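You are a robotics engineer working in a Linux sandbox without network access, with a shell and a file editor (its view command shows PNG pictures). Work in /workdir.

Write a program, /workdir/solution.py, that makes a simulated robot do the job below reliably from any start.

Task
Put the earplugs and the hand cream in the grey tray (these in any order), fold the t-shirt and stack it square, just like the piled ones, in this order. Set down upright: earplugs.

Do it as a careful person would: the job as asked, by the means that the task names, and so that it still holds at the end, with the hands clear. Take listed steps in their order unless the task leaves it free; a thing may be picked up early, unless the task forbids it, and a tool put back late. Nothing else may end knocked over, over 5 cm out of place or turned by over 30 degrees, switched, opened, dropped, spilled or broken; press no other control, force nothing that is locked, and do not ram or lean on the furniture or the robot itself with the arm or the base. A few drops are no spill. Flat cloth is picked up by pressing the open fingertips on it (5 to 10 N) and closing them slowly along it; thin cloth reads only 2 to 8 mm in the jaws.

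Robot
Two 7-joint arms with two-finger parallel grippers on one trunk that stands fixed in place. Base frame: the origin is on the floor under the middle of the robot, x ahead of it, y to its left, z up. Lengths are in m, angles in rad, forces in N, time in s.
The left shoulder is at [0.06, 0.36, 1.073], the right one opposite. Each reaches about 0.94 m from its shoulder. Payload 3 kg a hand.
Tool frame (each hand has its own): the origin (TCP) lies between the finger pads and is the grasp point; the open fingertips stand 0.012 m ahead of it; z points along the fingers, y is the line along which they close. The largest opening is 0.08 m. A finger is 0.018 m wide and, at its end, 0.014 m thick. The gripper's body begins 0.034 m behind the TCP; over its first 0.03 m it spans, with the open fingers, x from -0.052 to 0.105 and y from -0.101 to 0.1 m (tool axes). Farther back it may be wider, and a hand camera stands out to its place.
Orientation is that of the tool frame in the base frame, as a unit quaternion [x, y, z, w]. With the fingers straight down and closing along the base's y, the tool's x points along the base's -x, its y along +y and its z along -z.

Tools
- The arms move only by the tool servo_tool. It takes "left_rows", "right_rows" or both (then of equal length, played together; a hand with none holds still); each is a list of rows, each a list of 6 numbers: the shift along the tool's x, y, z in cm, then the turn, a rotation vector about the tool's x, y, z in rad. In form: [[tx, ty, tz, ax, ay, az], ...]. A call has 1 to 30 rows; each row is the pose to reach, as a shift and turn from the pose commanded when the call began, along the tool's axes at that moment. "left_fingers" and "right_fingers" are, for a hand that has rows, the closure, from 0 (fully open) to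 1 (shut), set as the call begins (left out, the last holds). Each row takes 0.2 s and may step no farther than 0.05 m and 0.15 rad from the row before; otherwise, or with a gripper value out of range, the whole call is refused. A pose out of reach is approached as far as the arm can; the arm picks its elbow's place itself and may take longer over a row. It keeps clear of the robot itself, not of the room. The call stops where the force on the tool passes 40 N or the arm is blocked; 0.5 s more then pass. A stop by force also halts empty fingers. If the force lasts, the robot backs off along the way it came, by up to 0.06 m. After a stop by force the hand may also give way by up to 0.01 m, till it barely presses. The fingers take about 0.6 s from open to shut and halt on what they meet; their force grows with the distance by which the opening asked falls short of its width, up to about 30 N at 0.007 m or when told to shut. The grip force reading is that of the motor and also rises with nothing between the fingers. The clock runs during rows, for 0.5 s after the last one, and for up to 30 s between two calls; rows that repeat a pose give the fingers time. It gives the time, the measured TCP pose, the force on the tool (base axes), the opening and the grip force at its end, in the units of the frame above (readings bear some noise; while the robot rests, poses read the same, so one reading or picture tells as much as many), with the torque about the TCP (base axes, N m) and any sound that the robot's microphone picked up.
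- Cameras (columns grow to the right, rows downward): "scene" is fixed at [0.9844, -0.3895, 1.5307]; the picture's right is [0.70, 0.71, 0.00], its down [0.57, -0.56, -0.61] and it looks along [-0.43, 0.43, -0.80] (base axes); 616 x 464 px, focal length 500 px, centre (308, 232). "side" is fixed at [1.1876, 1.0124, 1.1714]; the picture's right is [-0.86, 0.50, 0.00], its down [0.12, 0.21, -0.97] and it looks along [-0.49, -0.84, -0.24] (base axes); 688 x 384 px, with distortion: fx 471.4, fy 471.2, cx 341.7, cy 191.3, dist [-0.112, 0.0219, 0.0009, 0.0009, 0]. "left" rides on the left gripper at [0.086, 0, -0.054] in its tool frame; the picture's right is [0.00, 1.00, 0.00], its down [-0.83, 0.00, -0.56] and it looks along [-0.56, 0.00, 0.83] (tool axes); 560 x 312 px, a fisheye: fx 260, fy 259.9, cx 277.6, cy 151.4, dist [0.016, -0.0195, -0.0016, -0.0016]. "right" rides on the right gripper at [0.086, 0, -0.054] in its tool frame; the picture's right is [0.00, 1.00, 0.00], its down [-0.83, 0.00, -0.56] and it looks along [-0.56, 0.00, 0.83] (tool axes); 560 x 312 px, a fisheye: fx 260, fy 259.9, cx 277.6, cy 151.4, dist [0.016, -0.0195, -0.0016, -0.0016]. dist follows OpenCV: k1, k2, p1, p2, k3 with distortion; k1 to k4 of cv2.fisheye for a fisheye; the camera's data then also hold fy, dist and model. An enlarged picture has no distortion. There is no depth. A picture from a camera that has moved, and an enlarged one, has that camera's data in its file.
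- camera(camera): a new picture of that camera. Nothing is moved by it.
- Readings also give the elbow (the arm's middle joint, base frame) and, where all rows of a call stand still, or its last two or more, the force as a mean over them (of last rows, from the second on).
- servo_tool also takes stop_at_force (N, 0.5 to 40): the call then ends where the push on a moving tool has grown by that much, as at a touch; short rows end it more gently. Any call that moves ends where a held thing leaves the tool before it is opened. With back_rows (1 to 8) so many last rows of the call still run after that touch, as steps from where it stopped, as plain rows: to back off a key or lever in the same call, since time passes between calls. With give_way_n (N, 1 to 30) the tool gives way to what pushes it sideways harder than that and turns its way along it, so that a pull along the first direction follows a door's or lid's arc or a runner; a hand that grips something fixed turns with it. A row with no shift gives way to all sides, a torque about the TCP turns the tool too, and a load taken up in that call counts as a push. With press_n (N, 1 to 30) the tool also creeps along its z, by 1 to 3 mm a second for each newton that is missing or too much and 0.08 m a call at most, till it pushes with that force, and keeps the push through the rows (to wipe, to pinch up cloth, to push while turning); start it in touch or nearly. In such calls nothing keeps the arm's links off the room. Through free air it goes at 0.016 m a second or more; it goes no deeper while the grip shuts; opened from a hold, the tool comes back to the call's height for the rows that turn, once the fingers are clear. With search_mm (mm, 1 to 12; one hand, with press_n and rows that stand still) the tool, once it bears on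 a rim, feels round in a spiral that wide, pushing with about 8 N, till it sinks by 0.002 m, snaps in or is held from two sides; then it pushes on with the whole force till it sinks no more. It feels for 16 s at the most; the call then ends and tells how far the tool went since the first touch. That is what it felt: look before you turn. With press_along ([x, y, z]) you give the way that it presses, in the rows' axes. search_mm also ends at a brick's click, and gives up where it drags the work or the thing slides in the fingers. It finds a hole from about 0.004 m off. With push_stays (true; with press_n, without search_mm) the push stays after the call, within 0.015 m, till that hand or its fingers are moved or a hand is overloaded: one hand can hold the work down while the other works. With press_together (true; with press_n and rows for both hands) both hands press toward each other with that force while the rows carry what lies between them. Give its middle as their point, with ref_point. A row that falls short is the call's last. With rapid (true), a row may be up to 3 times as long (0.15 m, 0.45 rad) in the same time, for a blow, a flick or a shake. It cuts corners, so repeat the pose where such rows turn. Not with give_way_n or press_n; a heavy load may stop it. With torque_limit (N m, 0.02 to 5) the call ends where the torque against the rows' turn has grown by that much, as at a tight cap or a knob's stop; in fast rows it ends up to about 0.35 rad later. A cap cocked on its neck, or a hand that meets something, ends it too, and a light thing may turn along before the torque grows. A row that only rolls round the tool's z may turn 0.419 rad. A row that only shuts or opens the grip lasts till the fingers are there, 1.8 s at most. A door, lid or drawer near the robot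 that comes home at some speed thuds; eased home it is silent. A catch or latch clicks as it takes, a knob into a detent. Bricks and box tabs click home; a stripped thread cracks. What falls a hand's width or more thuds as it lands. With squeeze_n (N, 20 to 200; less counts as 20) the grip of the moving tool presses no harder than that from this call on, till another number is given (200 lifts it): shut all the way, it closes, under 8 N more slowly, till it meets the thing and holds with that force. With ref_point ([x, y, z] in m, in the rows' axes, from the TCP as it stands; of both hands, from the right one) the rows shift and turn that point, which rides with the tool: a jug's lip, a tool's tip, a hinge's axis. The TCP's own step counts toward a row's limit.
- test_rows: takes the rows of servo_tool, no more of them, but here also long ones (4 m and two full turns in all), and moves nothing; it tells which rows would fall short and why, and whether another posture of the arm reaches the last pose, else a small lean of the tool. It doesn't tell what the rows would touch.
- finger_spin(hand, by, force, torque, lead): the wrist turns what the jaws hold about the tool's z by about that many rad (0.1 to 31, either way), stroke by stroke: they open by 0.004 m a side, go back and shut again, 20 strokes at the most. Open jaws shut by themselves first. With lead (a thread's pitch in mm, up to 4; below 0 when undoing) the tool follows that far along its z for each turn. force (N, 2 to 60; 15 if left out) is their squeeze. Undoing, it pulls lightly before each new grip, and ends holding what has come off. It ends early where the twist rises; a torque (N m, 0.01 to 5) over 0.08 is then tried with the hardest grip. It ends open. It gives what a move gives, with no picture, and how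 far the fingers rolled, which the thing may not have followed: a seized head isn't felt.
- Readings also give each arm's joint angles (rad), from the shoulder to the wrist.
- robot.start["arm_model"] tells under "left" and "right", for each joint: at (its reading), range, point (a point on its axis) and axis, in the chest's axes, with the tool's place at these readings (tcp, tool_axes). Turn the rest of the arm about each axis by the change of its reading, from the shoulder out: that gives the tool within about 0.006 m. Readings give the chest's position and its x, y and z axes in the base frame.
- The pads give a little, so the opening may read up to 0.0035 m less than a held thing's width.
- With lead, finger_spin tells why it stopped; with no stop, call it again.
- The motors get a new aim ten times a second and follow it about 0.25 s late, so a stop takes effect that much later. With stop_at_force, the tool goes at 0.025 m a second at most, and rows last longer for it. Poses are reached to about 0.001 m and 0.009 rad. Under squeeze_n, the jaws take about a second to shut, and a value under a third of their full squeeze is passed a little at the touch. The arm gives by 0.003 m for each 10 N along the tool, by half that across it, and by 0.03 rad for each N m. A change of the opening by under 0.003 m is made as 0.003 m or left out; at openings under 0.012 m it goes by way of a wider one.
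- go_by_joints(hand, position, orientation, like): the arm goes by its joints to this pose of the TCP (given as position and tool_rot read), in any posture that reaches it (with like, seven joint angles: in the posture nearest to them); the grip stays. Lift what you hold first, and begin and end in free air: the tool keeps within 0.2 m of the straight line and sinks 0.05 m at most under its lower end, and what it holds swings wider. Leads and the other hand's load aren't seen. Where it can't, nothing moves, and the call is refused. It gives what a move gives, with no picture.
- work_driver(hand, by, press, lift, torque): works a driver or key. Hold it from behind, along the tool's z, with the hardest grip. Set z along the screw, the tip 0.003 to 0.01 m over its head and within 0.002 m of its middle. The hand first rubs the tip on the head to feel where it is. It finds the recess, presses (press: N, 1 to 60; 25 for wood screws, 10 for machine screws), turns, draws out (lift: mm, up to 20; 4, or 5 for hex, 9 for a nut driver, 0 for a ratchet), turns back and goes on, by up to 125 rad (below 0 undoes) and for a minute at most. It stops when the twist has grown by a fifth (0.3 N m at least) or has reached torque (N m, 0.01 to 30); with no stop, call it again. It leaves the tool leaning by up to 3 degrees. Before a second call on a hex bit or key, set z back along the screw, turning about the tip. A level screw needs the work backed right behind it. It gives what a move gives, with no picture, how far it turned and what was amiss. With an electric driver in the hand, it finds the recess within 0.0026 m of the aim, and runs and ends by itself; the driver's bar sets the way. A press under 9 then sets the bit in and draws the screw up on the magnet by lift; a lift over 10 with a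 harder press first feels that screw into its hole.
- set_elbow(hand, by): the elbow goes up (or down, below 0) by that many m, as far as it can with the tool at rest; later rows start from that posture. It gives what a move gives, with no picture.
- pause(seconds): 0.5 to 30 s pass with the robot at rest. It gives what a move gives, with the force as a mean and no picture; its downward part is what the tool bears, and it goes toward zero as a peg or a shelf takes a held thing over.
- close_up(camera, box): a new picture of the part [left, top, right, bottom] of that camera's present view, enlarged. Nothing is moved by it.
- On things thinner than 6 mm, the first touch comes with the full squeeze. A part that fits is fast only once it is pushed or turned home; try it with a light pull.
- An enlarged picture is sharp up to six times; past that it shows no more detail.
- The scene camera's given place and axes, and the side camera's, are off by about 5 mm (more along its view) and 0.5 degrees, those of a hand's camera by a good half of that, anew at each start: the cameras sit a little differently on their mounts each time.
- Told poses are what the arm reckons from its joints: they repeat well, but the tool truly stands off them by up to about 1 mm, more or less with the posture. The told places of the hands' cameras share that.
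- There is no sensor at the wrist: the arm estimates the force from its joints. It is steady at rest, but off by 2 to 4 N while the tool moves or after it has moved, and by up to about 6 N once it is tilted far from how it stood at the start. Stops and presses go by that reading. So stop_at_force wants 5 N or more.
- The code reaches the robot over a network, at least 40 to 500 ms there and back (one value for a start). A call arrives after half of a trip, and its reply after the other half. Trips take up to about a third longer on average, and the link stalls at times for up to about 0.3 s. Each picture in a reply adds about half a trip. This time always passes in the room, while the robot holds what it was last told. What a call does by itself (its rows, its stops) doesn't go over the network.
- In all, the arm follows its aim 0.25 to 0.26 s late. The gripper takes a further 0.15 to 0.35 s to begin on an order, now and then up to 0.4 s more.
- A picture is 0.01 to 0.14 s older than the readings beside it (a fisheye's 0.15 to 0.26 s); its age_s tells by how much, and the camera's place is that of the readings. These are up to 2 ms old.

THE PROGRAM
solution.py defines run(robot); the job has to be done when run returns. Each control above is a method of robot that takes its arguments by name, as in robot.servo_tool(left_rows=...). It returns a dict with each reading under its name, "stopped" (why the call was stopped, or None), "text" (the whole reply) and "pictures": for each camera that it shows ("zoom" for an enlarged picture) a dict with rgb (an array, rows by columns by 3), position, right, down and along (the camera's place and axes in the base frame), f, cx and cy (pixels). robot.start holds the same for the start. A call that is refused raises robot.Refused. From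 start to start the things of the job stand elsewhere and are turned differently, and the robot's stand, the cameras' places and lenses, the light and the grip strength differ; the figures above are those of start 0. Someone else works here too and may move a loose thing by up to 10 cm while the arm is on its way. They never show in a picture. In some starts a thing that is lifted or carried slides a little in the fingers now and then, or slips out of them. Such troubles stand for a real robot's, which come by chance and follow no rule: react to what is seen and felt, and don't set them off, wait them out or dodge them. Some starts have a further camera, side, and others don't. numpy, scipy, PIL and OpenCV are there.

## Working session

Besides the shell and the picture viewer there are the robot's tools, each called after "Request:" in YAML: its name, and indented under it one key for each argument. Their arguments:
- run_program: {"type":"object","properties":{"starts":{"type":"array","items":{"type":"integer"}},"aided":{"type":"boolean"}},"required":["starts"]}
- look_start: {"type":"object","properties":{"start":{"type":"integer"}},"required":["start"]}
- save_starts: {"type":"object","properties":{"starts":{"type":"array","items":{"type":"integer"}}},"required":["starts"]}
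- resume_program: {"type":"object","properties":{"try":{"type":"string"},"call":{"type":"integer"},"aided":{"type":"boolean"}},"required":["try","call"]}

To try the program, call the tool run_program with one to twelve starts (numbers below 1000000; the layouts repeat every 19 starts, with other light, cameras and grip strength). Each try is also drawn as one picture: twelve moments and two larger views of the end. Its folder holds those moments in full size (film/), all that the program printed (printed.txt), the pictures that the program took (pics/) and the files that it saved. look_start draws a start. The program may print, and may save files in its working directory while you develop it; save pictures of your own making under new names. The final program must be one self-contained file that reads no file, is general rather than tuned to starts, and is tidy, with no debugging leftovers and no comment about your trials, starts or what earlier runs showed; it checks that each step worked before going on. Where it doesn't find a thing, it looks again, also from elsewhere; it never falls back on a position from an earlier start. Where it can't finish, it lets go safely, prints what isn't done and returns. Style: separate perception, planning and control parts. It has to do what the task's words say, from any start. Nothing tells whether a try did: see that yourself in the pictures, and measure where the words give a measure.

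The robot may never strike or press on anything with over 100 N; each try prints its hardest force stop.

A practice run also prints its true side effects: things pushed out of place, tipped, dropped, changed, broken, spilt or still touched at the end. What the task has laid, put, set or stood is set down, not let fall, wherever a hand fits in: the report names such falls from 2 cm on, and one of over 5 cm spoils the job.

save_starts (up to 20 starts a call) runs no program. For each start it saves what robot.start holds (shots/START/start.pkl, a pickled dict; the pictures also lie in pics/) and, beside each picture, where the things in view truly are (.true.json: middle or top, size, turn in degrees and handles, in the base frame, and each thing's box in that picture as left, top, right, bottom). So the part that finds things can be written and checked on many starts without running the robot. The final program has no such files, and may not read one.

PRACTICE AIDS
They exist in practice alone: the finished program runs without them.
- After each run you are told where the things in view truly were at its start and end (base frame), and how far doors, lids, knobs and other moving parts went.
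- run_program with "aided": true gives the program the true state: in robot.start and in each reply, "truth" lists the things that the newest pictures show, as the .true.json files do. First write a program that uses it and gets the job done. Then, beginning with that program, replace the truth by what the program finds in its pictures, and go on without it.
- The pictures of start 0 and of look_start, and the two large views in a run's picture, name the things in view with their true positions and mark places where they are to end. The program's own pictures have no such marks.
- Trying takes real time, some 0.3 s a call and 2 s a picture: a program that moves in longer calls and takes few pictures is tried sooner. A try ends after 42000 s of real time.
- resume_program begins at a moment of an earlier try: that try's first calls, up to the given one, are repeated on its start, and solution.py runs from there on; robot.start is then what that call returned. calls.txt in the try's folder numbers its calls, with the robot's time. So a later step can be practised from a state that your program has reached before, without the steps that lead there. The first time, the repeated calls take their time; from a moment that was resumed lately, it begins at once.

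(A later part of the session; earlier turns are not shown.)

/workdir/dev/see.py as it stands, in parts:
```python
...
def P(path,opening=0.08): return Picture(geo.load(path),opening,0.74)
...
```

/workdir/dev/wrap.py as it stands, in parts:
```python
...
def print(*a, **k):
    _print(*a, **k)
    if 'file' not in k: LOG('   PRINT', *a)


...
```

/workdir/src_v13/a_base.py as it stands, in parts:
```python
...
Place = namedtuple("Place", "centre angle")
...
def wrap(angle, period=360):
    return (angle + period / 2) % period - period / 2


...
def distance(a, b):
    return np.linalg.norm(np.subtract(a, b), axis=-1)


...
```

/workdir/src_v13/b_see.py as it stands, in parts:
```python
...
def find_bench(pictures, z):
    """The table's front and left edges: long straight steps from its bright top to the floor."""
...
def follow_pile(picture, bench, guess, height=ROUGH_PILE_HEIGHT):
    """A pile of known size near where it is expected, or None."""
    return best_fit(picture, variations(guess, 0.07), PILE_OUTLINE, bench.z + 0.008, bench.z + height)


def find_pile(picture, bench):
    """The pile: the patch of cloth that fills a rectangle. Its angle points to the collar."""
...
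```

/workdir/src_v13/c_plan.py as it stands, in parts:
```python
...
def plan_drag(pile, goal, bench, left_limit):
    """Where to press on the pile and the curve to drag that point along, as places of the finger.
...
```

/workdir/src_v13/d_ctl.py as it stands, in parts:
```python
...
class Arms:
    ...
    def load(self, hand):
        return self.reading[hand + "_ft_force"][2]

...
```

Request:
run_program:
  starts: [270,271,272,273,274,275,276,277,278,279,280,281]
  aided: false

```text
start 270: the program ran to its end; ended at 456 s after 206 calls; force stops 0; side effects: none; picture: runs/099_start270/film.png
truly, at the start (base frame, m): earplugs middle [0.665, 0.151, 0.763], turned -108.0 degrees; grey tray top [0.677, 0.341, 0.744], turned -81.0 degrees; hand cream middle [0.786, 0.206, 0.755], turned -165.0 degrees; work t-shirt middle [0.79, -0.141, 0.757], its own corners (two of the hem, then the upper outer ends) [[0.758, -0.288, 0.742], [0.78, -0.282, 0.741], [0.596, -0.081, 0.741], [0.687, -0.174, 0.746]], the middle of its top edge [0.854, 0.112, 0.746], 32% lying open; grey tray middle [0.677, 0.341, 0.752], turned -81.0 degrees
truly, at the end (base frame, m): earplugs middle [0.712, 0.344, 0.767], turned -115.0 degrees; grey tray top [0.673, 0.338, 0.744], turned -82.0 degrees; hand cream middle [0.651, 0.337, 0.759], turned -172.0 degrees; work t-shirt middle [0.812, -0.588, 0.791], its own corners (two of the hem, then the upper outer ends) [[0.937, -0.598, 0.781], [0.967, -0.619, 0.781], [0.84, -0.53, 0.796], [0.887, -0.648, 0.78]], the middle of its top edge [0.991, -0.576, 0.781], 27% lying open; grey tray middle [0.673, 0.338, 0.752], turned -82.0 degrees; folded work t-shirt middle [0.831, -0.587, 0.769], turned -89.0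 degrees

start 271: the program ran to its end; ended at 393 s after 190 calls; force stops 0; side effects: none; picture: runs/099_start271/film.png
truly, at the start (base frame, m): earplugs middle [0.615, 0.191, 0.763], turned -97.0 degrees; grey tray top [0.741, 0.364, 0.744], turned -64.0 degrees; hand cream middle [0.7, 0.216, 0.755], turned -97.0 degrees; work t-shirt middle [0.79, -0.141, 0.757], its own corners (two of the hem, then the upper outer ends) [[0.758, -0.288, 0.742], [0.78, -0.282, 0.741], [0.596, -0.081, 0.741], [0.687, -0.174, 0.746]], the middle of its top edge [0.854, 0.112, 0.746], 32% lying open; grey tray middle [0.741, 0.364, 0.752], turned -64.0 degrees
truly, at the end (base frame, m): earplugs middle [0.781, 0.378, 0.767], turned -101.0 degrees; grey tray top [0.74, 0.361, 0.744], turned -64.0 degrees; hand cream middle [0.724, 0.354, 0.759], turned -131.0 degrees; work t-shirt middle [0.794, -0.582, 0.79], its own corners (two of the hem, then the upper outer ends) [[0.93, -0.619, 0.781], [0.926, -0.651, 0.781], [0.844, -0.542, 0.798], [0.828, -0.648, 0.783]], the middle of its top edge [0.966, -0.623, 0.781], 27% lying open; grey tray middle [0.74, 0.361, 0.752], turned -64.0 degrees; folded work t-shirt middle [0.803, -0.582, 0.769], turned -104.0 degrees; folded work t-shirt middle [0.804, -0.585, 0.749], turned -107.0 degrees

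start 272: the program ran to its end; ended at 291 s after 158 calls; force stops 0; side effects: tee pile was pushed out of place; picture: runs/099_start272/film.png
truly, at the start (base frame, m): earplugs middle [0.629, -0.076, 0.763], turned 23.0 degrees; grey tray top [0.709, 0.187, 0.744], turned -104.0 degrees; hand cream middle [0.687, 0.001, 0.755], turned 177.0 degrees; work t-shirt middle [0.79, -0.291, 0.757], its own corners (two of the hem, then the upper outer ends) [[0.758, -0.438, 0.742], [0.78, -0.432, 0.741], [0.596, -0.231, 0.741], [0.687, -0.324, 0.746]], the middle of its top edge [0.854, -0.038, 0.746], 32% lying open; grey tray middle [0.709, 0.187, 0.752], turned -104.0 degrees
truly, at the end (base frame, m): earplugs middle [0.745, 0.43, 0.767], turned 38.0 degrees; grey tray top [0.704, 0.431, 0.744], turned -90.0 degrees; hand cream middle [0.683, 0.425, 0.759], turned 162.0 degrees; work t-shirt middle [0.722, 0.037, 0.747], its own corners (two of the hem, then the upper outer ends) [[0.571, -0.205, 0.742], [0.579, 0.226, 0.75], [0.72, 0.335, 0.741], [0.714, -0.198, 0.747]], the middle of its top edge [0.535, 0.038, 0.741], 50% lying open; folded work t-shirt middle [0.663, -0.507, 0.769], turned -158.0 degrees; grey tray middle [0.704, 0.431, 0.752], turned -90.0 degrees; folded work t-shirt middle [0.651, -0.512, 0.749], turned -160.0 degrees
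Stopped, since the pile could not be slid. Not done: fold the t-shirt and stack it; put the tray back; put the pile back.

start 273: the program ran to its end; ended at 460 s after 203 calls; force stops 0; side effects: none; picture: runs/099_start273/film.png
truly, at the start (base frame, m): earplugs middle [0.607, 0.073, 0.763], turned 159.0 degrees; grey tray top [0.708, 0.238, 0.744], turned -92.0 degrees; hand cream middle [0.619, -0.01, 0.755], turned -116.0 degrees; work t-shirt middle [0.79, -0.241, 0.757], its own corners (two of the hem, then the upper outer ends) [[0.758, -0.388, 0.742], [0.78, -0.382, 0.741], [0.596, -0.181, 0.741], [0.687, -0.274, 0.746]], the middle of its top edge [0.854, 0.012, 0.746], 32% lying open; grey tray middle [0.708, 0.238, 0.752], turned -92.0 degrees
truly, at the end (base frame, m): earplugs middle [0.746, 0.232, 0.767], turned 158.0 degrees; grey tray top [0.708, 0.234, 0.744], turned -91.0 degrees; hand cream middle [0.687, 0.231, 0.759], turned -132.0 degrees; work t-shirt middle [0.789, -0.668, 0.79], its own corners (two of the hem, then the upper outer ends) [[0.924, -0.648, 0.781], [0.927, -0.657, 0.781], [0.809, -0.593, 0.789], [0.862, -0.718, 0.786]], the middle of its top edge [0.963, -0.625, 0.781], 27% lying open; grey tray middle [0.708, 0.234, 0.752], turned -91.0 degrees; folded work t-shirt middle [0.802, -0.662, 0.769], turned -77.0 degrees; folded work t-shirt middle [0.808, -0.66, 0.749], turned -81.0 degrees

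start 274: the program ran to its end; ended at 499 s after 206 calls; force stops 0; side effects: none; picture: runs/099_start274/film.png
truly, at the start (base frame, m): earplugs middle [0.728, 0.065, 0.763], turned 14.0 degrees; grey tray top [0.764, 0.245, 0.744], turned -97.0 degrees; hand cream middle [0.634, 0.041, 0.755], turned 178.0 degrees; work t-shirt middle [0.79, -0.241, 0.757], its own corners (two of the hem, then the upper outer ends) [[0.758, -0.388, 0.742], [0.78, -0.382, 0.741], [0.596, -0.181, 0.741], [0.687, -0.274, 0.746]], the middle of its top edge [0.854, 0.012, 0.746], 32% lying open; grey tray middle [0.764, 0.245, 0.752], turned -97.0 degrees
truly, at the end (base frame, m): earplugs middle [0.804, 0.244, 0.767], turned 52.0 degrees; grey tray top [0.759, 0.24, 0.744], turned -97.0 degrees; hand cream middle [0.743, 0.241, 0.759], turned -175.0 degrees; work t-shirt middle [0.807, -0.687, 0.79], its own corners (two of the hem, then the upper outer ends) [[0.949, -0.676, 0.781], [0.942, -0.714, 0.781], [0.839, -0.619, 0.789], [0.869, -0.741, 0.784]], the middle of its top edge [0.988, -0.68, 0.781], 28% lying open; grey tray middle [0.759, 0.24, 0.752], turned -97.0 degrees; folded work t-shirt middle [0.818, -0.68, 0.769], turned -87.0 degrees; folded work t-shirt middle [0.824, -0.686, 0.749], turned -90.0 degrees

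start 275: the program ran to its end; ended at 440 s after 198 calls; force stops 0; side effects: none; picture: runs/099_start275/film.png
truly, at the start (base frame, m): earplugs middle [0.639, -0.041, 0.763], turned 42.0 degrees; grey tray top [0.81, 0.223, 0.744], turned -118.0 degrees; hand cream middle [0.771, 0.092, 0.755], turned -168.0 degrees; work t-shirt middle [0.79, -0.291, 0.757], its own corners (two of the hem, then the upper outer ends) [[0.758, -0.438, 0.742], [0.78, -0.432, 0.741], [0.596, -0.231, 0.741], [0.687, -0.324, 0.746]], the middle of its top edge [0.854, -0.038, 0.746], 32% lying open; grey tray middle [0.81, 0.223, 0.752], turned -118.0 degrees
truly, at the end (base frame, m): earplugs middle [0.846, 0.192, 0.767], turned 43.0 degrees; grey tray top [0.808, 0.217, 0.744], turned -118.0 degrees; hand cream middle [0.793, 0.222, 0.759], turned -167.0 degrees; work t-shirt middle [0.815, -0.729, 0.791], its own corners (two of the hem, then the upper outer ends) [[0.969, -0.706, 0.781], [0.959, -0.745, 0.781], [0.834, -0.663, 0.789], [0.891, -0.799, 0.78]], the middle of its top edge [0.992, -0.713, 0.781], 26% lying open; grey tray middle [0.808, 0.217, 0.752], turned -118.0 degrees; folded work t-shirt middle [0.827, -0.723, 0.769], turned -88.0 degrees

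start 276: the program ran to its end; ended at 426 s after 201 calls; force stops 0; side effects: none; picture: runs/099_start276/film.png
truly, at the start (base frame, m): earplugs middle [0.613, 0.059, 0.763], turned 1.0 degrees; grey tray top [0.754, 0.183, 0.744], turned -96.0 degrees; hand cream middle [0.765, 0.05, 0.755], turned 58.0 degrees; work t-shirt middle [0.79, -0.291, 0.757], its own corners (two of the hem, then the upper outer ends) [[0.758, -0.438, 0.742], [0.78, -0.432, 0.741], [0.596, -0.231, 0.741], [0.687, -0.324, 0.746]], the middle of its top edge [0.854, -0.038, 0.746], 32% lying open; grey tray middle [0.754, 0.183, 0.752], turned -96.0 degrees
truly, at the end (base frame, m): earplugs middle [0.791, 0.17, 0.767], turned -5.0 degrees; grey tray top [0.752, 0.178, 0.744], turned -96.0 degrees; hand cream middle [0.732, 0.177, 0.759], turned 50.0 degrees; work t-shirt middle [0.785, -0.706, 0.791], its own corners (two of the hem, then the upper outer ends) [[0.93, -0.712, 0.781], [0.929, -0.744, 0.781], [0.826, -0.644, 0.789], [0.839, -0.78, 0.78]], the middle of its top edge [0.96, -0.718, 0.781], 26% lying open; grey tray middle [0.752, 0.178, 0.752], turned -96.0 degrees; folded work t-shirt middle [0.804, -0.706, 0.769], turned -95.0 degrees; folded work t-shirt middle [0.809, -0.72, 0.749], turned -98.0 degrees

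start 277: the program ran to its end; ended at 434 s after 197 calls; force stops 0; side effects: none; picture: runs/099_start277/film.png
truly, at the start (base frame, m): earplugs middle [0.61, 0.093, 0.763], turned 175.0 degrees; grey tray top [0.767, 0.256, 0.744], turned -93.0 degrees; hand cream middle [0.782, 0.098, 0.755], turned -66.0 degrees; work t-shirt middle [0.79, -0.241, 0.757], its own corners (two of the hem, then the upper outer ends) [[0.758, -0.388, 0.742], [0.78, -0.382, 0.741], [0.596, -0.181, 0.741], [0.687, -0.274, 0.746]], the middle of its top edge [0.854, 0.012, 0.746], 32% lying open; grey tray middle [0.767, 0.256, 0.752], turned -93.0 degrees
truly, at the end (base frame, m): earplugs middle [0.804, 0.248, 0.767], turned 172.0 degrees; grey tray top [0.765, 0.251, 0.744], turned -93.0 degrees; hand cream middle [0.744, 0.25, 0.759], turned -68.0 degrees; work t-shirt middle [0.822, -0.637, 0.79], its own corners (two of the hem, then the upper outer ends) [[0.956, -0.654, 0.781], [0.958, -0.68, 0.788], [0.862, -0.577, 0.789], [0.876, -0.694, 0.783]], the middle of its top edge [1.002, -0.646, 0.781], 28% lying open; grey tray middle [0.765, 0.251, 0.752], turned -93.0 degrees; folded work t-shirt middle [0.839, -0.636, 0.769], turned -92.0 degrees

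start 278: the program ran to its end; ended at 415 s after 205 calls; force stops 0; side effects: none; picture: runs/099_start278/film.png
truly, at the start (base frame, m): earplugs middle [0.597, 0.07, 0.763], turned -34.0 degrees; grey tray top [0.658, 0.227, 0.744], turned -78.0 degrees; hand cream middle [0.678, 0.067, 0.755], turned 160.0 degrees; work t-shirt middle [0.79, -0.241, 0.757], its own corners (two of the hem, then the upper outer ends) [[0.758, -0.388, 0.742], [0.78, -0.382, 0.741], [0.596, -0.181, 0.741], [0.687, -0.274, 0.746]], the middle of its top edge [0.854, 0.012, 0.746], 32% lying open; grey tray middle [0.658, 0.227, 0.752], turned -78.0 degrees
truly, at the end (base frame, m): earplugs middle [0.695, 0.236, 0.767], turned -37.0 degrees; grey tray top [0.655, 0.227, 0.744], turned -78.0 degrees; hand cream middle [0.635, 0.223, 0.759], turned 127.0 degrees; work t-shirt middle [0.836, -0.656, 0.791], its own corners (two of the hem, then the upper outer ends) [[0.971, -0.655, 0.781], [0.985, -0.69, 0.781], [0.87, -0.596, 0.79], [0.903, -0.717, 0.78]], the middle of its top edge [1.012, -0.648, 0.781], 28% lying open; grey tray middle [0.655, 0.227, 0.752], turned -78.0 degrees; folded work t-shirt middle [0.849, -0.647, 0.769], turned -88.0 degrees

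start 279: the program ran to its end; ended at 404 s after 198 calls; force stops 0; side effects: none; picture: runs/099_start279/film.png
truly, at the start (base frame, m): earplugs middle [0.586, 0.101, 0.763], turned -82.0 degrees; grey tray top [0.814, 0.237, 0.744], turned -72.0 degrees; hand cream middle [0.797, 0.098, 0.755], turned 12.0 degrees; work t-shirt middle [0.79, -0.241, 0.757], its own corners (two of the hem, then the upper outer ends) [[0.758, -0.388, 0.742], [0.78, -0.382, 0.741], [0.596, -0.181, 0.741], [0.687, -0.274, 0.746]], the middle of its top edge [0.854, 0.012, 0.746], 32% lying open; grey tray middle [0.814, 0.237, 0.752], turned -72.0 degrees
truly, at the end (base frame, m): earplugs middle [0.848, 0.248, 0.767], turned -79.0 degrees; grey tray top [0.808, 0.23, 0.744], turned -72.0 degrees; hand cream middle [0.79, 0.225, 0.759], turned 14.0 degrees; work t-shirt middle [0.804, -0.664, 0.791], its own corners (two of the hem, then the upper outer ends) [[0.934, -0.709, 0.781], [0.928, -0.739, 0.781], [0.867, -0.608, 0.788], [0.844, -0.729, 0.789]], the middle of its top edge [0.977, -0.708, 0.781], 27% lying open; grey tray middle [0.808, 0.23, 0.752], turned -72.0 degrees; folded work t-shirt middle [0.812, -0.66, 0.769], turned -103.0 degrees; folded work t-shirt middle [0.813, -0.665, 0.749], turned -106.0 degrees

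start 280: the program ran to its end; ended at 454 s after 196 calls; force stops 0; side effects: none; picture: runs/099_start280/film.png
truly, at the start (base frame, m): earplugs middle [0.6, 0.01, 0.763], turned 109.0 degrees; grey tray top [0.784, 0.215, 0.744], turned -112.0 degrees; hand cream middle [0.687, 0.074, 0.755], turned -47.0 degrees; work t-shirt middle [0.79, -0.291, 0.757], its own corners (two of the hem, then the upper outer ends) [[0.758, -0.438, 0.742], [0.78, -0.432, 0.741], [0.596, -0.231, 0.741], [0.687, -0.324, 0.746]], the middle of its top edge [0.854, -0.038, 0.746], 32% lying open; grey tray middle [0.784, 0.215, 0.752], turned -112.0 degrees
truly, at the end (base frame, m): earplugs middle [0.817, 0.194, 0.767], turned 102.0 degrees; grey tray top [0.78, 0.211, 0.744], turned -111.0 degrees; hand cream middle [0.766, 0.214, 0.759], turned -54.0 degrees; work t-shirt middle [0.799, -0.744, 0.791], its own corners (two of the hem, then the upper outer ends) [[0.948, -0.729, 0.78], [0.937, -0.749, 0.781], [0.833, -0.675, 0.789], [0.861, -0.809, 0.78]], the middle of its top edge [0.974, -0.739, 0.781], 27% lying open; grey tray middle [0.78, 0.211, 0.752], turned -111.0 degrees; folded work t-shirt middle [0.813, -0.737, 0.769], turned -89.0 degrees; folded work t-shirt middle [0.82, -0.744, 0.749], turned -92.0 degrees

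start 281: the program ran to its end; ended at 405 s after 198 calls; force stops 0; side effects: none; picture: runs/099_start281/film.png
truly, at the start (base frame, m): earplugs middle [0.6, 0.183, 0.763], turned -35.0 degrees; grey tray top [0.792, 0.315, 0.744], turned -79.0 degrees; hand cream middle [0.726, 0.167, 0.755], turned 162.0 degrees; work t-shirt middle [0.79, -0.191, 0.757], its own corners (two of the hem, then the upper outer ends) [[0.758, -0.338, 0.742], [0.78, -0.332, 0.741], [0.596, -0.131, 0.741], [0.687, -0.224, 0.746]], the middle of its top edge [0.854, 0.062, 0.746], 32% lying open; grey tray middle [0.792, 0.315, 0.752], turned -79.0 degrees
truly, at the end (base frame, m): earplugs middle [0.834, 0.319, 0.767], turned -38.0 degrees; grey tray top [0.793, 0.312, 0.744], turned -79.0 degrees; hand cream middle [0.772, 0.309, 0.759], turned 159.0 degrees; work t-shirt middle [0.768, -0.615, 0.79], its own corners (two of the hem, then the upper outer ends) [[0.915, -0.573, 0.781], [0.91, -0.617, 0.783], [0.796, -0.548, 0.789], [0.812, -0.666, 0.783]], the middle of its top edge [0.934, -0.608, 0.785], 27% lying open; grey tray middle [0.793, 0.312, 0.752], turned -79.0 degrees; folded work t-shirt middle [0.78, -0.604, 0.769], turned -85.0 degrees; folded work t-shirt middle [0.785, -0.606, 0.749], turned -88.0 degrees
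```

```bash
cd /workdir; python3 dev/fin.py 099 "270:0.831,-0.587,-89,0.991,-0.576 271:0.803,-0.582,-104,0.966,-0.623 273:0.802,-0.662,-77,0.963,-0.625 274:0.818,-0.68,-87,0.988,-0.68 275:0.827,-0.723,-88,0.992,-0.713 276:0.804,-0.706,-95,0.96,-0.718 277:0.839,-0.636,-92,1.002,-0.646 278:0.849,-0.647,-88,1.012,-0.648 279:0.812,-0.66,-103,0.977,-0.708 280:0.813,-0.737,-89,0.974,-0.739 281:0.78,-0.604,-85,0.934,-0.608"; cat runs/099_start272/printed.txt; tail -55 runs/099_start272/calls.txt | awk '{printf "%s:%s:%s ",$1,$2,substr($4,1,3)}'; echo; ls runs/099_start272/pics | grep png | tail -14; cat dev/uv.py dev/mm.py
```

```text
270 neck along 16.0 across +0.8
271 neck along 16.8 across -0.0
273 neck along 16.5 across -0.0
274 neck along 17.0 across -0.9
275 neck along 16.5 across +0.4
276 neck along 15.6 across +0.2
277 neck along 16.3 across -0.4
278 neck along 16.3 across -0.7
279 neck along 17.2 across -1.0
280 neck along 16.1 across -0.5
281 neck along 15.3 across -1.7
Stopped, since the pile could not be slid. Not done: fold the t-shirt and stack it; put the tray back; put the pile back.
104:208.4:ser 105:209.6:ser 106:210.8:ser 107:212.0:ser 108:218.2:ser 109:219.3:ser 110:222.3:ser 111:222.3:cam 112:222.5:cam 113:226.3:ser 114:228.8:go_ 115:228.9:cam 116:231.4:ser 117:232.6:ser 118:238.1:ser 119:239.1:ser 120:241.2:ser 121:241.3:cam 122:243.8:ser 123:245.0:ser 124:246.6:ser 125:247.5:ser 126:249.5:ser 127:249.6:cam 128:252.1:ser 129:253.3:ser 130:254.9:ser 131:255.9:ser 132:257.9:ser 133:258.0:cam 134:260.5:ser 135:261.7:ser 136:262.9:ser 137:264.5:ser 138:265.5:ser 139:267.6:ser 140:267.7:cam 141:270.2:ser 142:271.4:ser 143:272.6:ser 144:274.2:ser 145:275.2:ser 146:277.2:ser 147:277.3:cam 148:279.8:ser 149:281.0:ser 150:282.1:ser 151:283.7:ser 152:284.7:ser 153:286.7:ser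 154:288.4:go_ 155:288.5:cam 156:289.3:ser 157:290.1:ser 158:290.9:ser 
099_right.png
112_left.png
113_right.png
123_left.png
124_right.png
138_left.png
139_right.png
142_right.png
149_right.png
156_right.png
163_right.png
170_right.png
178_right.png
187_right.png
#!/usr/bin/env python3
# uv.py RUN starts pair-indices : top-down views of the left/right picture pairs of unaided runs
exec(open('/workdir/dev/see.py').read())
xr=eval(os.environ.get('X','0.48,0.98')); yr=eval(os.environ.get('Y','-0.33,0.42')); res=float(os.environ.get('R',0.0016)); C=int(os.environ.get('C',3)); ims=[]
for rs in sys.argv[2].split(','):
    run,s=rs.split(':') if ':' in rs else (sys.argv[1],rs)
    fs=[f[:-4] for f in sorted(glob.glob(f'/workdir/runs/{run}_start{s}/pics/*.png'))]; n=lambda f:int(os.path.basename(f)[:3])
    pairs=[(a,b) for a,b in zip(fs,fs[1:]) if a.endswith('left') and b.endswith('right') and n(b)==n(a)+1 and n(a)>20]
    for k in sys.argv[3].split(','):
        ps=[P(f) for f in pairs[int(k)]]; g=Grid(xr,yr,res); ch=[]
        for c in range(3):
            for p in ps: p.maps['c']=p.maps['rgb'][...,c]
            ch.append(np.nan_to_num(g.view(ps,'c',0.75)))
        im=np.stack(ch[::-1],-1).clip(0,255); im=255*(im/255)**0.85
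        im=np.ascontiguousarray(im.astype(np.uint8).transpose(1,0,2)[::-1,::-1])
        px=lambda x,y:(int(round(im.shape[1]-1-(y-yr[0])/res)),int(round(im.shape[0]-1-(x-xr[0])/res)))
        for x in np.arange(np.ceil(xr[0]*10),xr[1]*10)/10:
            for y in np.arange(np.ceil(yr[0]*10),yr[1]*10)/10: cv2.drawMarker(im,px(x,y),(0,0,255),cv2.MARKER_CROSS,4)
        for col,t in(((0,0,0),3),((0,255,255),1)): cv2.putText(im,f'{s}:{n(pairs[int(k)][0])} of {len(pairs)}',(4,14),0,0.45,col,t)
        ims.append(im)
ims+=[0*ims[0]]*(-len(ims)%C)
cv2.imwrite('/workdir/v/o.png',np.vstack([np.hstack(ims[k:k+C]) for k in range(0,len(ims),C)]))
#!/usr/bin/env python3
# mm.py run starts(comma) glob [a:b] : one row per start
import sys,glob,cv2,numpy as np,os
W=int(os.environ.get('W',300)); rows=[]; C=int(os.environ.get('C',99))
for s in sys.argv[2].split(','):
    fs=[f for f in sorted(glob.glob(f'/workdir/runs/{sys.argv[1]}_start{s}/{sys.argv[3] if "/" in sys.argv[3] else "pics/*"+sys.argv[3]+"*"}.png')) if '/000_' not in f]
    if len(sys.argv)>4: fs=eval(f'fs[{sys.argv[4]}]') if ':' in sys.argv[4] else [fs[int(k)] for k in sys.argv[4].split(',') if int(k)<len(fs)]
    ims=[]
    for f in fs:
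        i=cv2.imread(f); i=cv2.resize(i,(W,int(i.shape[0]*W/i.shape[1])),interpolation=cv2.INTER_AREA if i.shape[1]>W else cv2.INTER_CUBIC)
        for col,t in(((0,0,0),3),((0,255,255),1)): cv2.putText(i,s+':'+os.path.basename(f)[:-4],(4,14),0,0.5,col,t)
        ims.append(i)
    rows+=[ims[k:k+C] for k in range(0,len(ims),C)]
n=max(map(len,rows)); out=[]
for r in rows:
    h=max(i.shape[0] for i in r); row=np.zeros((h,W*n,3),np.uint8)
    for j,i in enumerate(r): row[:i.shape[0],j*W:(j+1)*W]=i
    out.append(row)
cv2.imwrite('/workdir/v/m.png',np.vstack(out)); print(np.vstack(out).shape)
```

View /workdir/v/o.png

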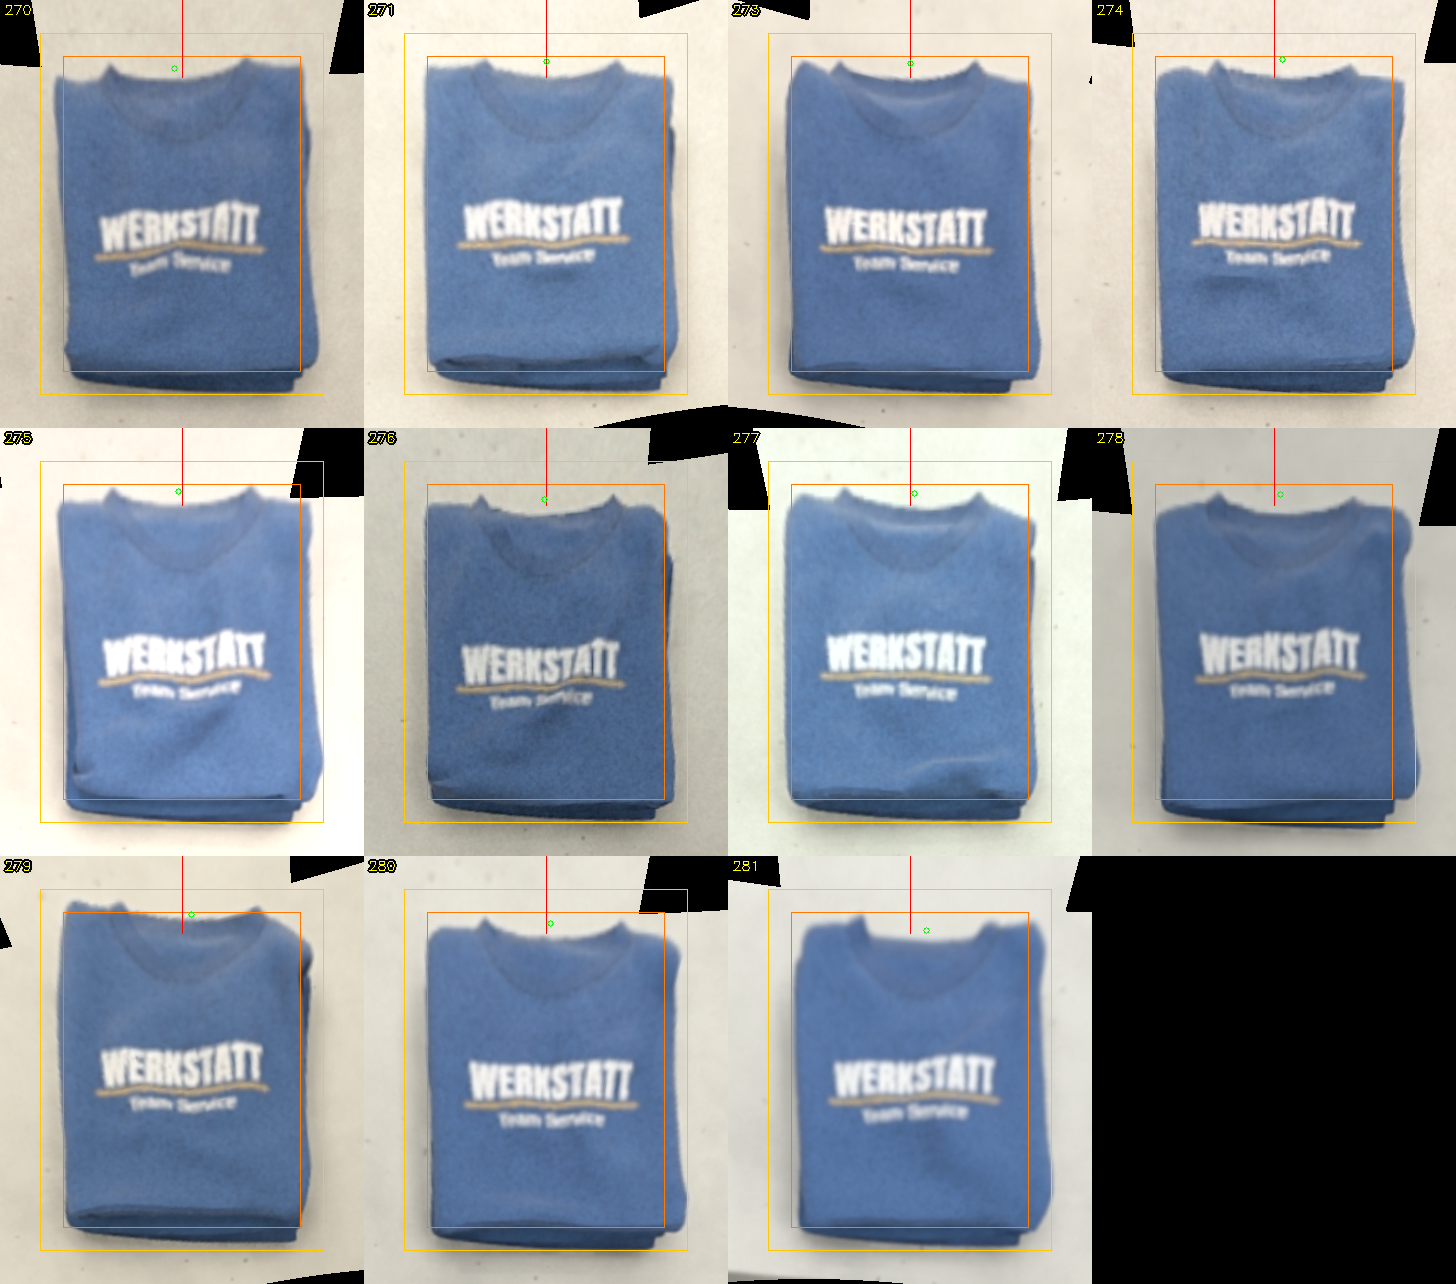

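```bash
cd /workdir; W=500 C=3 python3 dev/mm.py 099 272 right -8:; cat dev/see.py | head -60; grep -n -A42 'def find_pile' src/b_see.py
```

```text
(834, 1500, 3)
import sys,json,glob,os,time; sys.path.insert(0,'/workdir/dev')
import geo
for f in ('a_base','b_see'): exec(compile(open(f'/workdir/src/{f}.py').read(),f,'exec'))
np.set_printoptions(precision=3,suppress=True,linewidth=160)
def P(path,opening=0.08): return Picture(geo.load(path),opening,0.74)
def RP(run,s,n,opening=0.08): return P(sorted(glob.glob(f'/workdir/runs/{run}_start{s}/pics/{n}*.png'))[0][:-4],opening)
def truth(s):
    T={}
    for f in glob.glob(f'/workdir/shots/{s}/pics/*.true.json'):
        for t in json.load(open(f))['things']: T[t['name']]=t
    return T
ctr=lambda t:np.array(t.get('centre',t.get('top')))[:2]
import pickle
def SP(s,h):
    st=pickle.load(open(f'/workdir/shots/{s}/start.pkl','rb')); d=st['pictures'][h]; tool=Pose(np.array(st[h+'_position']),Rotation.from_quat(st[h+'_tool_rot']).as_matrix())
    sh=find_mount_shift(Picture(d,0.08,0.74),tool); return Picture(d,0.08,0.74,np.zeros(3) if sh is None else sh),sh
def note(*a): NOTES.append(a)
NOTES=[]
import re
def calls(run,s,pat=''):
    """yield (picture path, log line, truth dict, state) for each camera call of a logged run"""
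    d=f'/workdir/runs/{run}_start{s}'; pics=[f[:-4] for f in sorted(glob.glob(d+'/pics/*.png')) if '/000_' not in f]
    L=open(d+'/log.txt').read().split('\n'); out=[]; st={}; op={'l':0.08,'r':0.08}
    if not glob.glob(d+'/pics/000_*'): pics=pics[len(pics)-sum(bool(re.match(r'\[\d+\] \S+ (left|right|scene|side) ',l)) for l in L):]
    for l in L:
        if l.startswith('STATE') and not st: st=eval(l.split(' ',3)[3])
    for l in L:
        for h,o in re.findall(r'\| ([lr]) .*? o([\d.]+) g',l): op[h]=float(o)/1000
        m=re.match(r'\[\d+\] \S+ (left|right|scene|side) ',l)
        if m: out.append([pics[len(out)],l,{},m[1],op.get(m[1][0],0)])
        m=re.match(r'      T ([a-z ]+) ([-\d.,]+) \S+$',l)
        if m: out[-1][2][m[1]]=np.array(eval(m[2]))
        m=re.match(r'      T hem (\S+) (\S+) cuff (\S+) (\S+) neck (\S+)',l)
        if m: v=[np.array(eval(x)) for x in m.groups()]; out[-1][2].update(hem=v[:2],cuff=v[2:4],neck=v[4:])
        m=re.match(r'      T folded work t-shirt (\S+) (\S+)',l)
        if m and eval(m[1])[2]>0.76: out[-1][2]['pile']=np.array([*eval(m[1]),float(m[2])])
    for f,l,T,h,o in out:
        if h in HANDS and re.search(pat,l): yield Picture(geo.load(f),o,0.74,st['mount_shift'][h]),os.path.basename(f),l,T,st
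315:def find_pile(picture, bench):
316-    """The pile: the patch of cloth that fills a rectangle. Its angle points to the collar."""
317-    for outline in cloth_outlines([picture], bench, ROUGH_PILE_HEIGHT):
318-        place, length, width = bounding_box(outline)
319-        if area(outline) > 0.85 * length * width and 0.2 < width and length < 0.45:
320-            along, across = local(place, outline)
321-            middle = along[abs(across) < 0.02]
322-            if middle.max() + middle.min() > 0:
323-                place = place._replace(angle=wrap(place.angle + 180))
324-            pile, share = fit_box(picture, Box(place, length, width), PILE_OUTLINE,
325-                                  bench.z + 0.008, bench.z + ROUGH_PILE_HEIGHT, resize=True)
326-            if share > 0.6:
327-                return pile
328-    return None
329-
330-
331-def evenly(outline, spacing=0.002):
332-    """An outline, lightly smoothed, with evenly spaced points."""
333-    smooth = np.mean([np.roll(outline, shift, 0) for shift in range(-2, 3)], 0)
334-    closed = np.vstack([smooth, smooth[:1]])
335-    way = np.r_[0, np.cumsum(distance(closed[1:], closed[:-1]))]
336-    stations = np.arange(0, way[-1], spacing)
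337-    return np.stack([np.interp(stations, way, closed[:, axis]) for axis in (0, 1)], -1)
338-
339-
340-def corners(line, scale, least_turn):
341-    """The convex corners of an evenly spaced outline, judged over legs of the given length."""
342-    leg = max(2, round(scale / distance(line[0], line[1])))
343-    before, after = line - np.roll(line, leg, 0), np.roll(line, -leg, 0) - line
344-    turn = wrap(heading(after) - heading(before))
345-    peak = np.max([np.roll(turn, shift) for shift in range(-leg, leg + 1)], 0)
346-    return [Corner(line[i], turn[i], heading(before[i]) + turn[i] / 2 + 90, i)
347-            for i in np.flatnonzero((turn >= peak) & (turn > least_turn))]
348-
349-
350-def corner_pairs(line, found, shortest, longest):
351-    """Pairs of corners on the side facing the robot, with the outline's depth between them."""
352-    for left in found:
353-        for right in found:
354-            span = right.point - left.point
355-            if shortest < np.linalg.norm(span) < longest and abs(wrap(heading(span) + 90)) < 30:
356-                place = Place((left.point + right.point) / 2, wrap(heading(span) + 90))
357-                between = np.roll(line, -left.index, 0)[:(right.index - left.index) % len(line)]
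```

View /workdir/v/m.png

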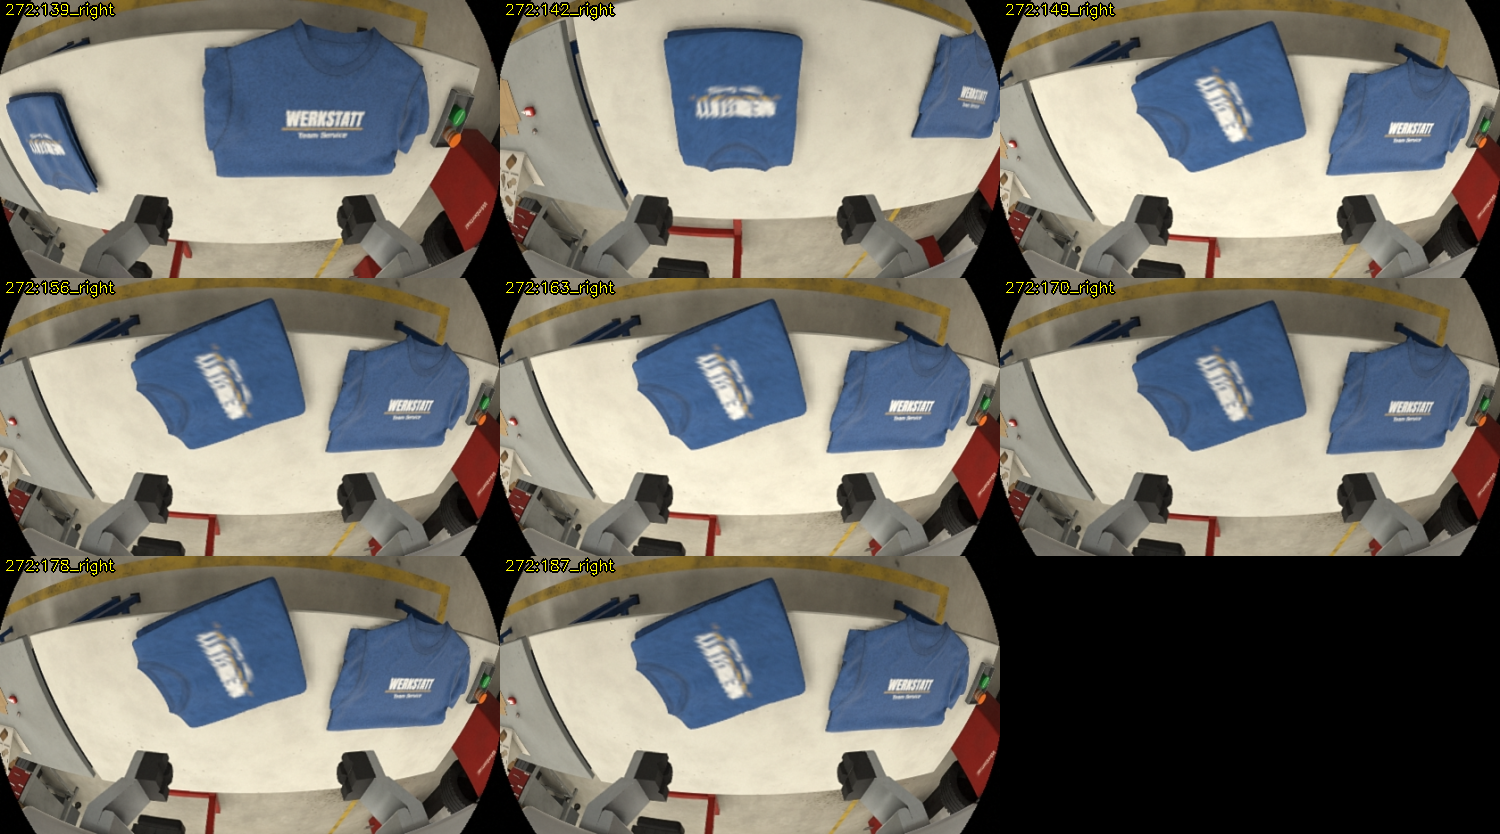

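```bash
cd /workdir; grep -n -A32 'def cloth_outlines' src/b_see.py; grep -n -A18 'def follow_pile' src/b_see.py; grep -n -A14 'def extent' src/b_see.py; Y=-0.6,0.5 C=2 R=0.0015 python3 dev/uv.py 099 272,275 -1
```

```text
299:def cloth_outlines(pictures, bench, height, grid=None, pile=None):
300-    """The outlines of the blue cloth, seen at a height above the table, without the pile."""
301-    grid = grid or Grid((bench.front - 0.05, 1.15), (-1.05, 0.6), 0.002)
302-    mask = grid.view(pictures, "blue", bench.z + height) > 0
303-    if pile:
304-        top = lifted(rectangle(pile.place, pile.length + 0.04, pile.width + 0.02), bench.z + ROUGH_PILE_HEIGHT)
305-        seen = [picture.shadow(top, bench.z + height) for picture in pictures[-1:]]
306-        mask &= ~grid.hull(np.vstack([top[:, :2], *seen]))
307-    return grid.outlines(grid.opened(mask, 2.5 * grid.cell), 0.01)
308-
309-
310-def follow_pile(picture, bench, guess, height=ROUGH_PILE_HEIGHT):
311-    """A pile of known size near where it is expected, or None."""
312-    return best_fit(picture, variations(guess, 0.07), PILE_OUTLINE, bench.z + 0.008, bench.z + height)
313-
314-
315-def find_pile(picture, bench):
316-    """The pile: the patch of cloth that fills a rectangle. Its angle points to the collar."""
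317-    for outline in cloth_outlines([picture], bench, ROUGH_PILE_HEIGHT):
318-        place, length, width = bounding_box(outline)
319-        if area(outline) > 0.85 * length * width and 0.2 < width and length < 0.45:
320-            along, across = local(place, outline)
321-            middle = along[abs(across) < 0.02]
322-            if middle.max() + middle.min() > 0:
323-                place = place._replace(angle=wrap(place.angle + 180))
324-            pile, share = fit_box(picture, Box(place, length, width), PILE_OUTLINE,
325-                                  bench.z + 0.008, bench.z + ROUGH_PILE_HEIGHT, resize=True)
326-            if share > 0.6:
327-                return pile
328-    return None
329-
330-
331-def evenly(outline, spacing=0.002):
310:def follow_pile(picture, bench, guess, height=ROUGH_PILE_HEIGHT):
311-    """A pile of known size near where it is expected, or None."""
312-    return best_fit(picture, variations(guess, 0.07), PILE_OUTLINE, bench.z + 0.008, bench.z + height)
313-
314-
315-def find_pile(picture, bench):
316-    """The pile: the patch of cloth that fills a rectangle. Its angle points to the collar."""
317-    for outline in cloth_outlines([picture], bench, ROUGH_PILE_HEIGHT):
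318-        place, length, width = bounding_box(outline)
319-        if area(outline) > 0.85 * length * width and 0.2 < width and length < 0.45:
320-            along, across = local(place, outline)
321-            middle = along[abs(across) < 0.02]
322-            if middle.max() + middle.min() > 0:
323-                place = place._replace(angle=wrap(place.angle + 180))
324-            pile, share = fit_box(picture, Box(place, length, width), PILE_OUTLINE,
325-                                  bench.z + 0.008, bench.z + ROUGH_PILE_HEIGHT, resize=True)
326-            if share > 0.6:
327-                return pile
328-    return None
390:def extent(outline, place, across, band=0.006):
391-    """How far along a place the outline begins and ends at a distance to its left."""
392-    along, side = local(place, outline)
393-    along = along[abs(side - across) < band]
394-    return (along.min(), along.max()) if len(along) else (np.nan, np.nan)
395-
396-
397-def find_laid_hem(pictures, bench, y):
398-    """The hem's place while the hands hold the rest of the shirt above it; None if it hangs off the table."""
399-    grid = Grid((bench.front, 0.7), (y - 0.2, y + 0.2), 0.002)
400-    blue = grid.view(pictures, "blue", bench.z + 0.004)
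401-    bare_ends = np.arange(len(blue)), np.argmin(blue <= 0, 1)
402-    edge = grid.points[bare_ends][blue[bare_ends] > 0]
403-    halves = [edge[side * (edge[:, 1] - y) > 0.05] for side in (1, -1)]
404-    if min(len(half) for half in halves) < 10:
```

```bash
cd /workdir; ls runs/099_start272/pics | grep png | head -12 | tr '\n' ' '; cat > /tmp/rp.py <<'E'
exec(open('/workdir/dev/see.py').read()); exec(open('/workdir/src/c_plan.py').read())
d='/workdir/runs/099_start272/pics/'
fs=[f[:-4] for f in sorted(glob.glob(d+'*_right.png'))]; ls=[f[:-4] for f in sorted(glob.glob(d+'*_left.png'))]
b=find_bench([P(ls[2])],0.74); print(b)
pile=find_pile(P(fs[2]),b); print(fs[2][-9:],pile)
goal=Place(np.array([b.front+0.095,-0.43]),-68); exp=pile.place
for f in fs[-7:]:
    j=json.load(open(f+'.json'))
    pile=follow_pile(P(f),b,pile._replace(place=exp),0.036); place=pile.place
    turn=wrap(goal.angle-place.angle); exp=goal._replace(angle=place.angle+turn*(abs(turn)>5))
    way=plan_drag(pile,exp,b,-0.23)
    print(f[-9:],np.array(j['position']),place.centre,round(place.angle,1),'miss %.3f'%distance(place.centre,goal.centre),len(way),way[0].centre,way[-1].centre)
E
python3 /tmp/rp.py; sed -n 112,135p runs/099_start272/calls.txt
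```

```text
000_left.png 000_right.png 000_scene.png 000_side.png 002_left.png 003_right.png 005_left.png 006_left.png 015_right.png 018_left.png 020_left.png 023_left.png Bench(z=0.74, front=np.float64(0.5360000000000001), left=np.float64(0.4980000000000007))
015_right Box(place=Place(centre=array([ 0.782, -0.708]), angle=np.float64(-0.30781252749049764)), length=np.float64(0.33010433325743505), width=np.float64(0.27003970844608377))
142_right [ 0.554 -0.678  1.215] [ 0.782 -0.71 ] -0.5 miss 0.318 25 [ 0.672 -0.709] [ 0.59  -0.328]
149_right [ 0.414 -0.429  1.214] [ 0.645 -0.49 ] -70.0 miss 0.062 6 [ 0.645 -0.49 ] [ 0.631 -0.43 ]
156_right [ 0.414 -0.429  1.214] [ 0.643 -0.49 ] -69.8 miss 0.061 6 [ 0.643 -0.49 ] [ 0.631 -0.43 ]
163_right [ 0.415 -0.43   1.215] [ 0.643 -0.49 ] -69.8 miss 0.061 6 [ 0.643 -0.49 ] [ 0.631 -0.43 ]
170_right [ 0.414 -0.432  1.214] [ 0.648 -0.489] -69.4 miss 0.061 6 [ 0.648 -0.489] [ 0.631 -0.43 ]
178_right [ 0.415 -0.43   1.215] [ 0.644 -0.489] -69.8 miss 0.060 6 [ 0.644 -0.489] [ 0.631 -0.43 ]
187_right [ 0.415 -0.43   1.214] [ 0.646 -0.49 ] -70.0 miss 0.061 6 [ 0.646 -0.49 ] [ 0.631 -0.43 ]
112 222.5 s camera
113 226.3 s servo_tool
114 228.8 s go_by_joints
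115 228.9 s camera
116 231.4 s servo_tool
117 232.6 s servo_tool
118 238.1 s servo_tool
119 239.1 s servo_tool
120 241.2 s servo_tool
121 241.3 s camera
122 243.8 s servo_tool
123 245.0 s servo_tool
124 246.6 s servo_tool
125 247.5 s servo_tool
126 249.5 s servo_tool
127 249.6 s camera
128 252.1 s servo_tool
129 253.3 s servo_tool
130 254.9 s servo_tool
131 255.9 s servo_tool
132 257.9 s servo_tool
133 258.0 s camera
134 260.5 s servo_tool
135 261.7 s servo_tool
```

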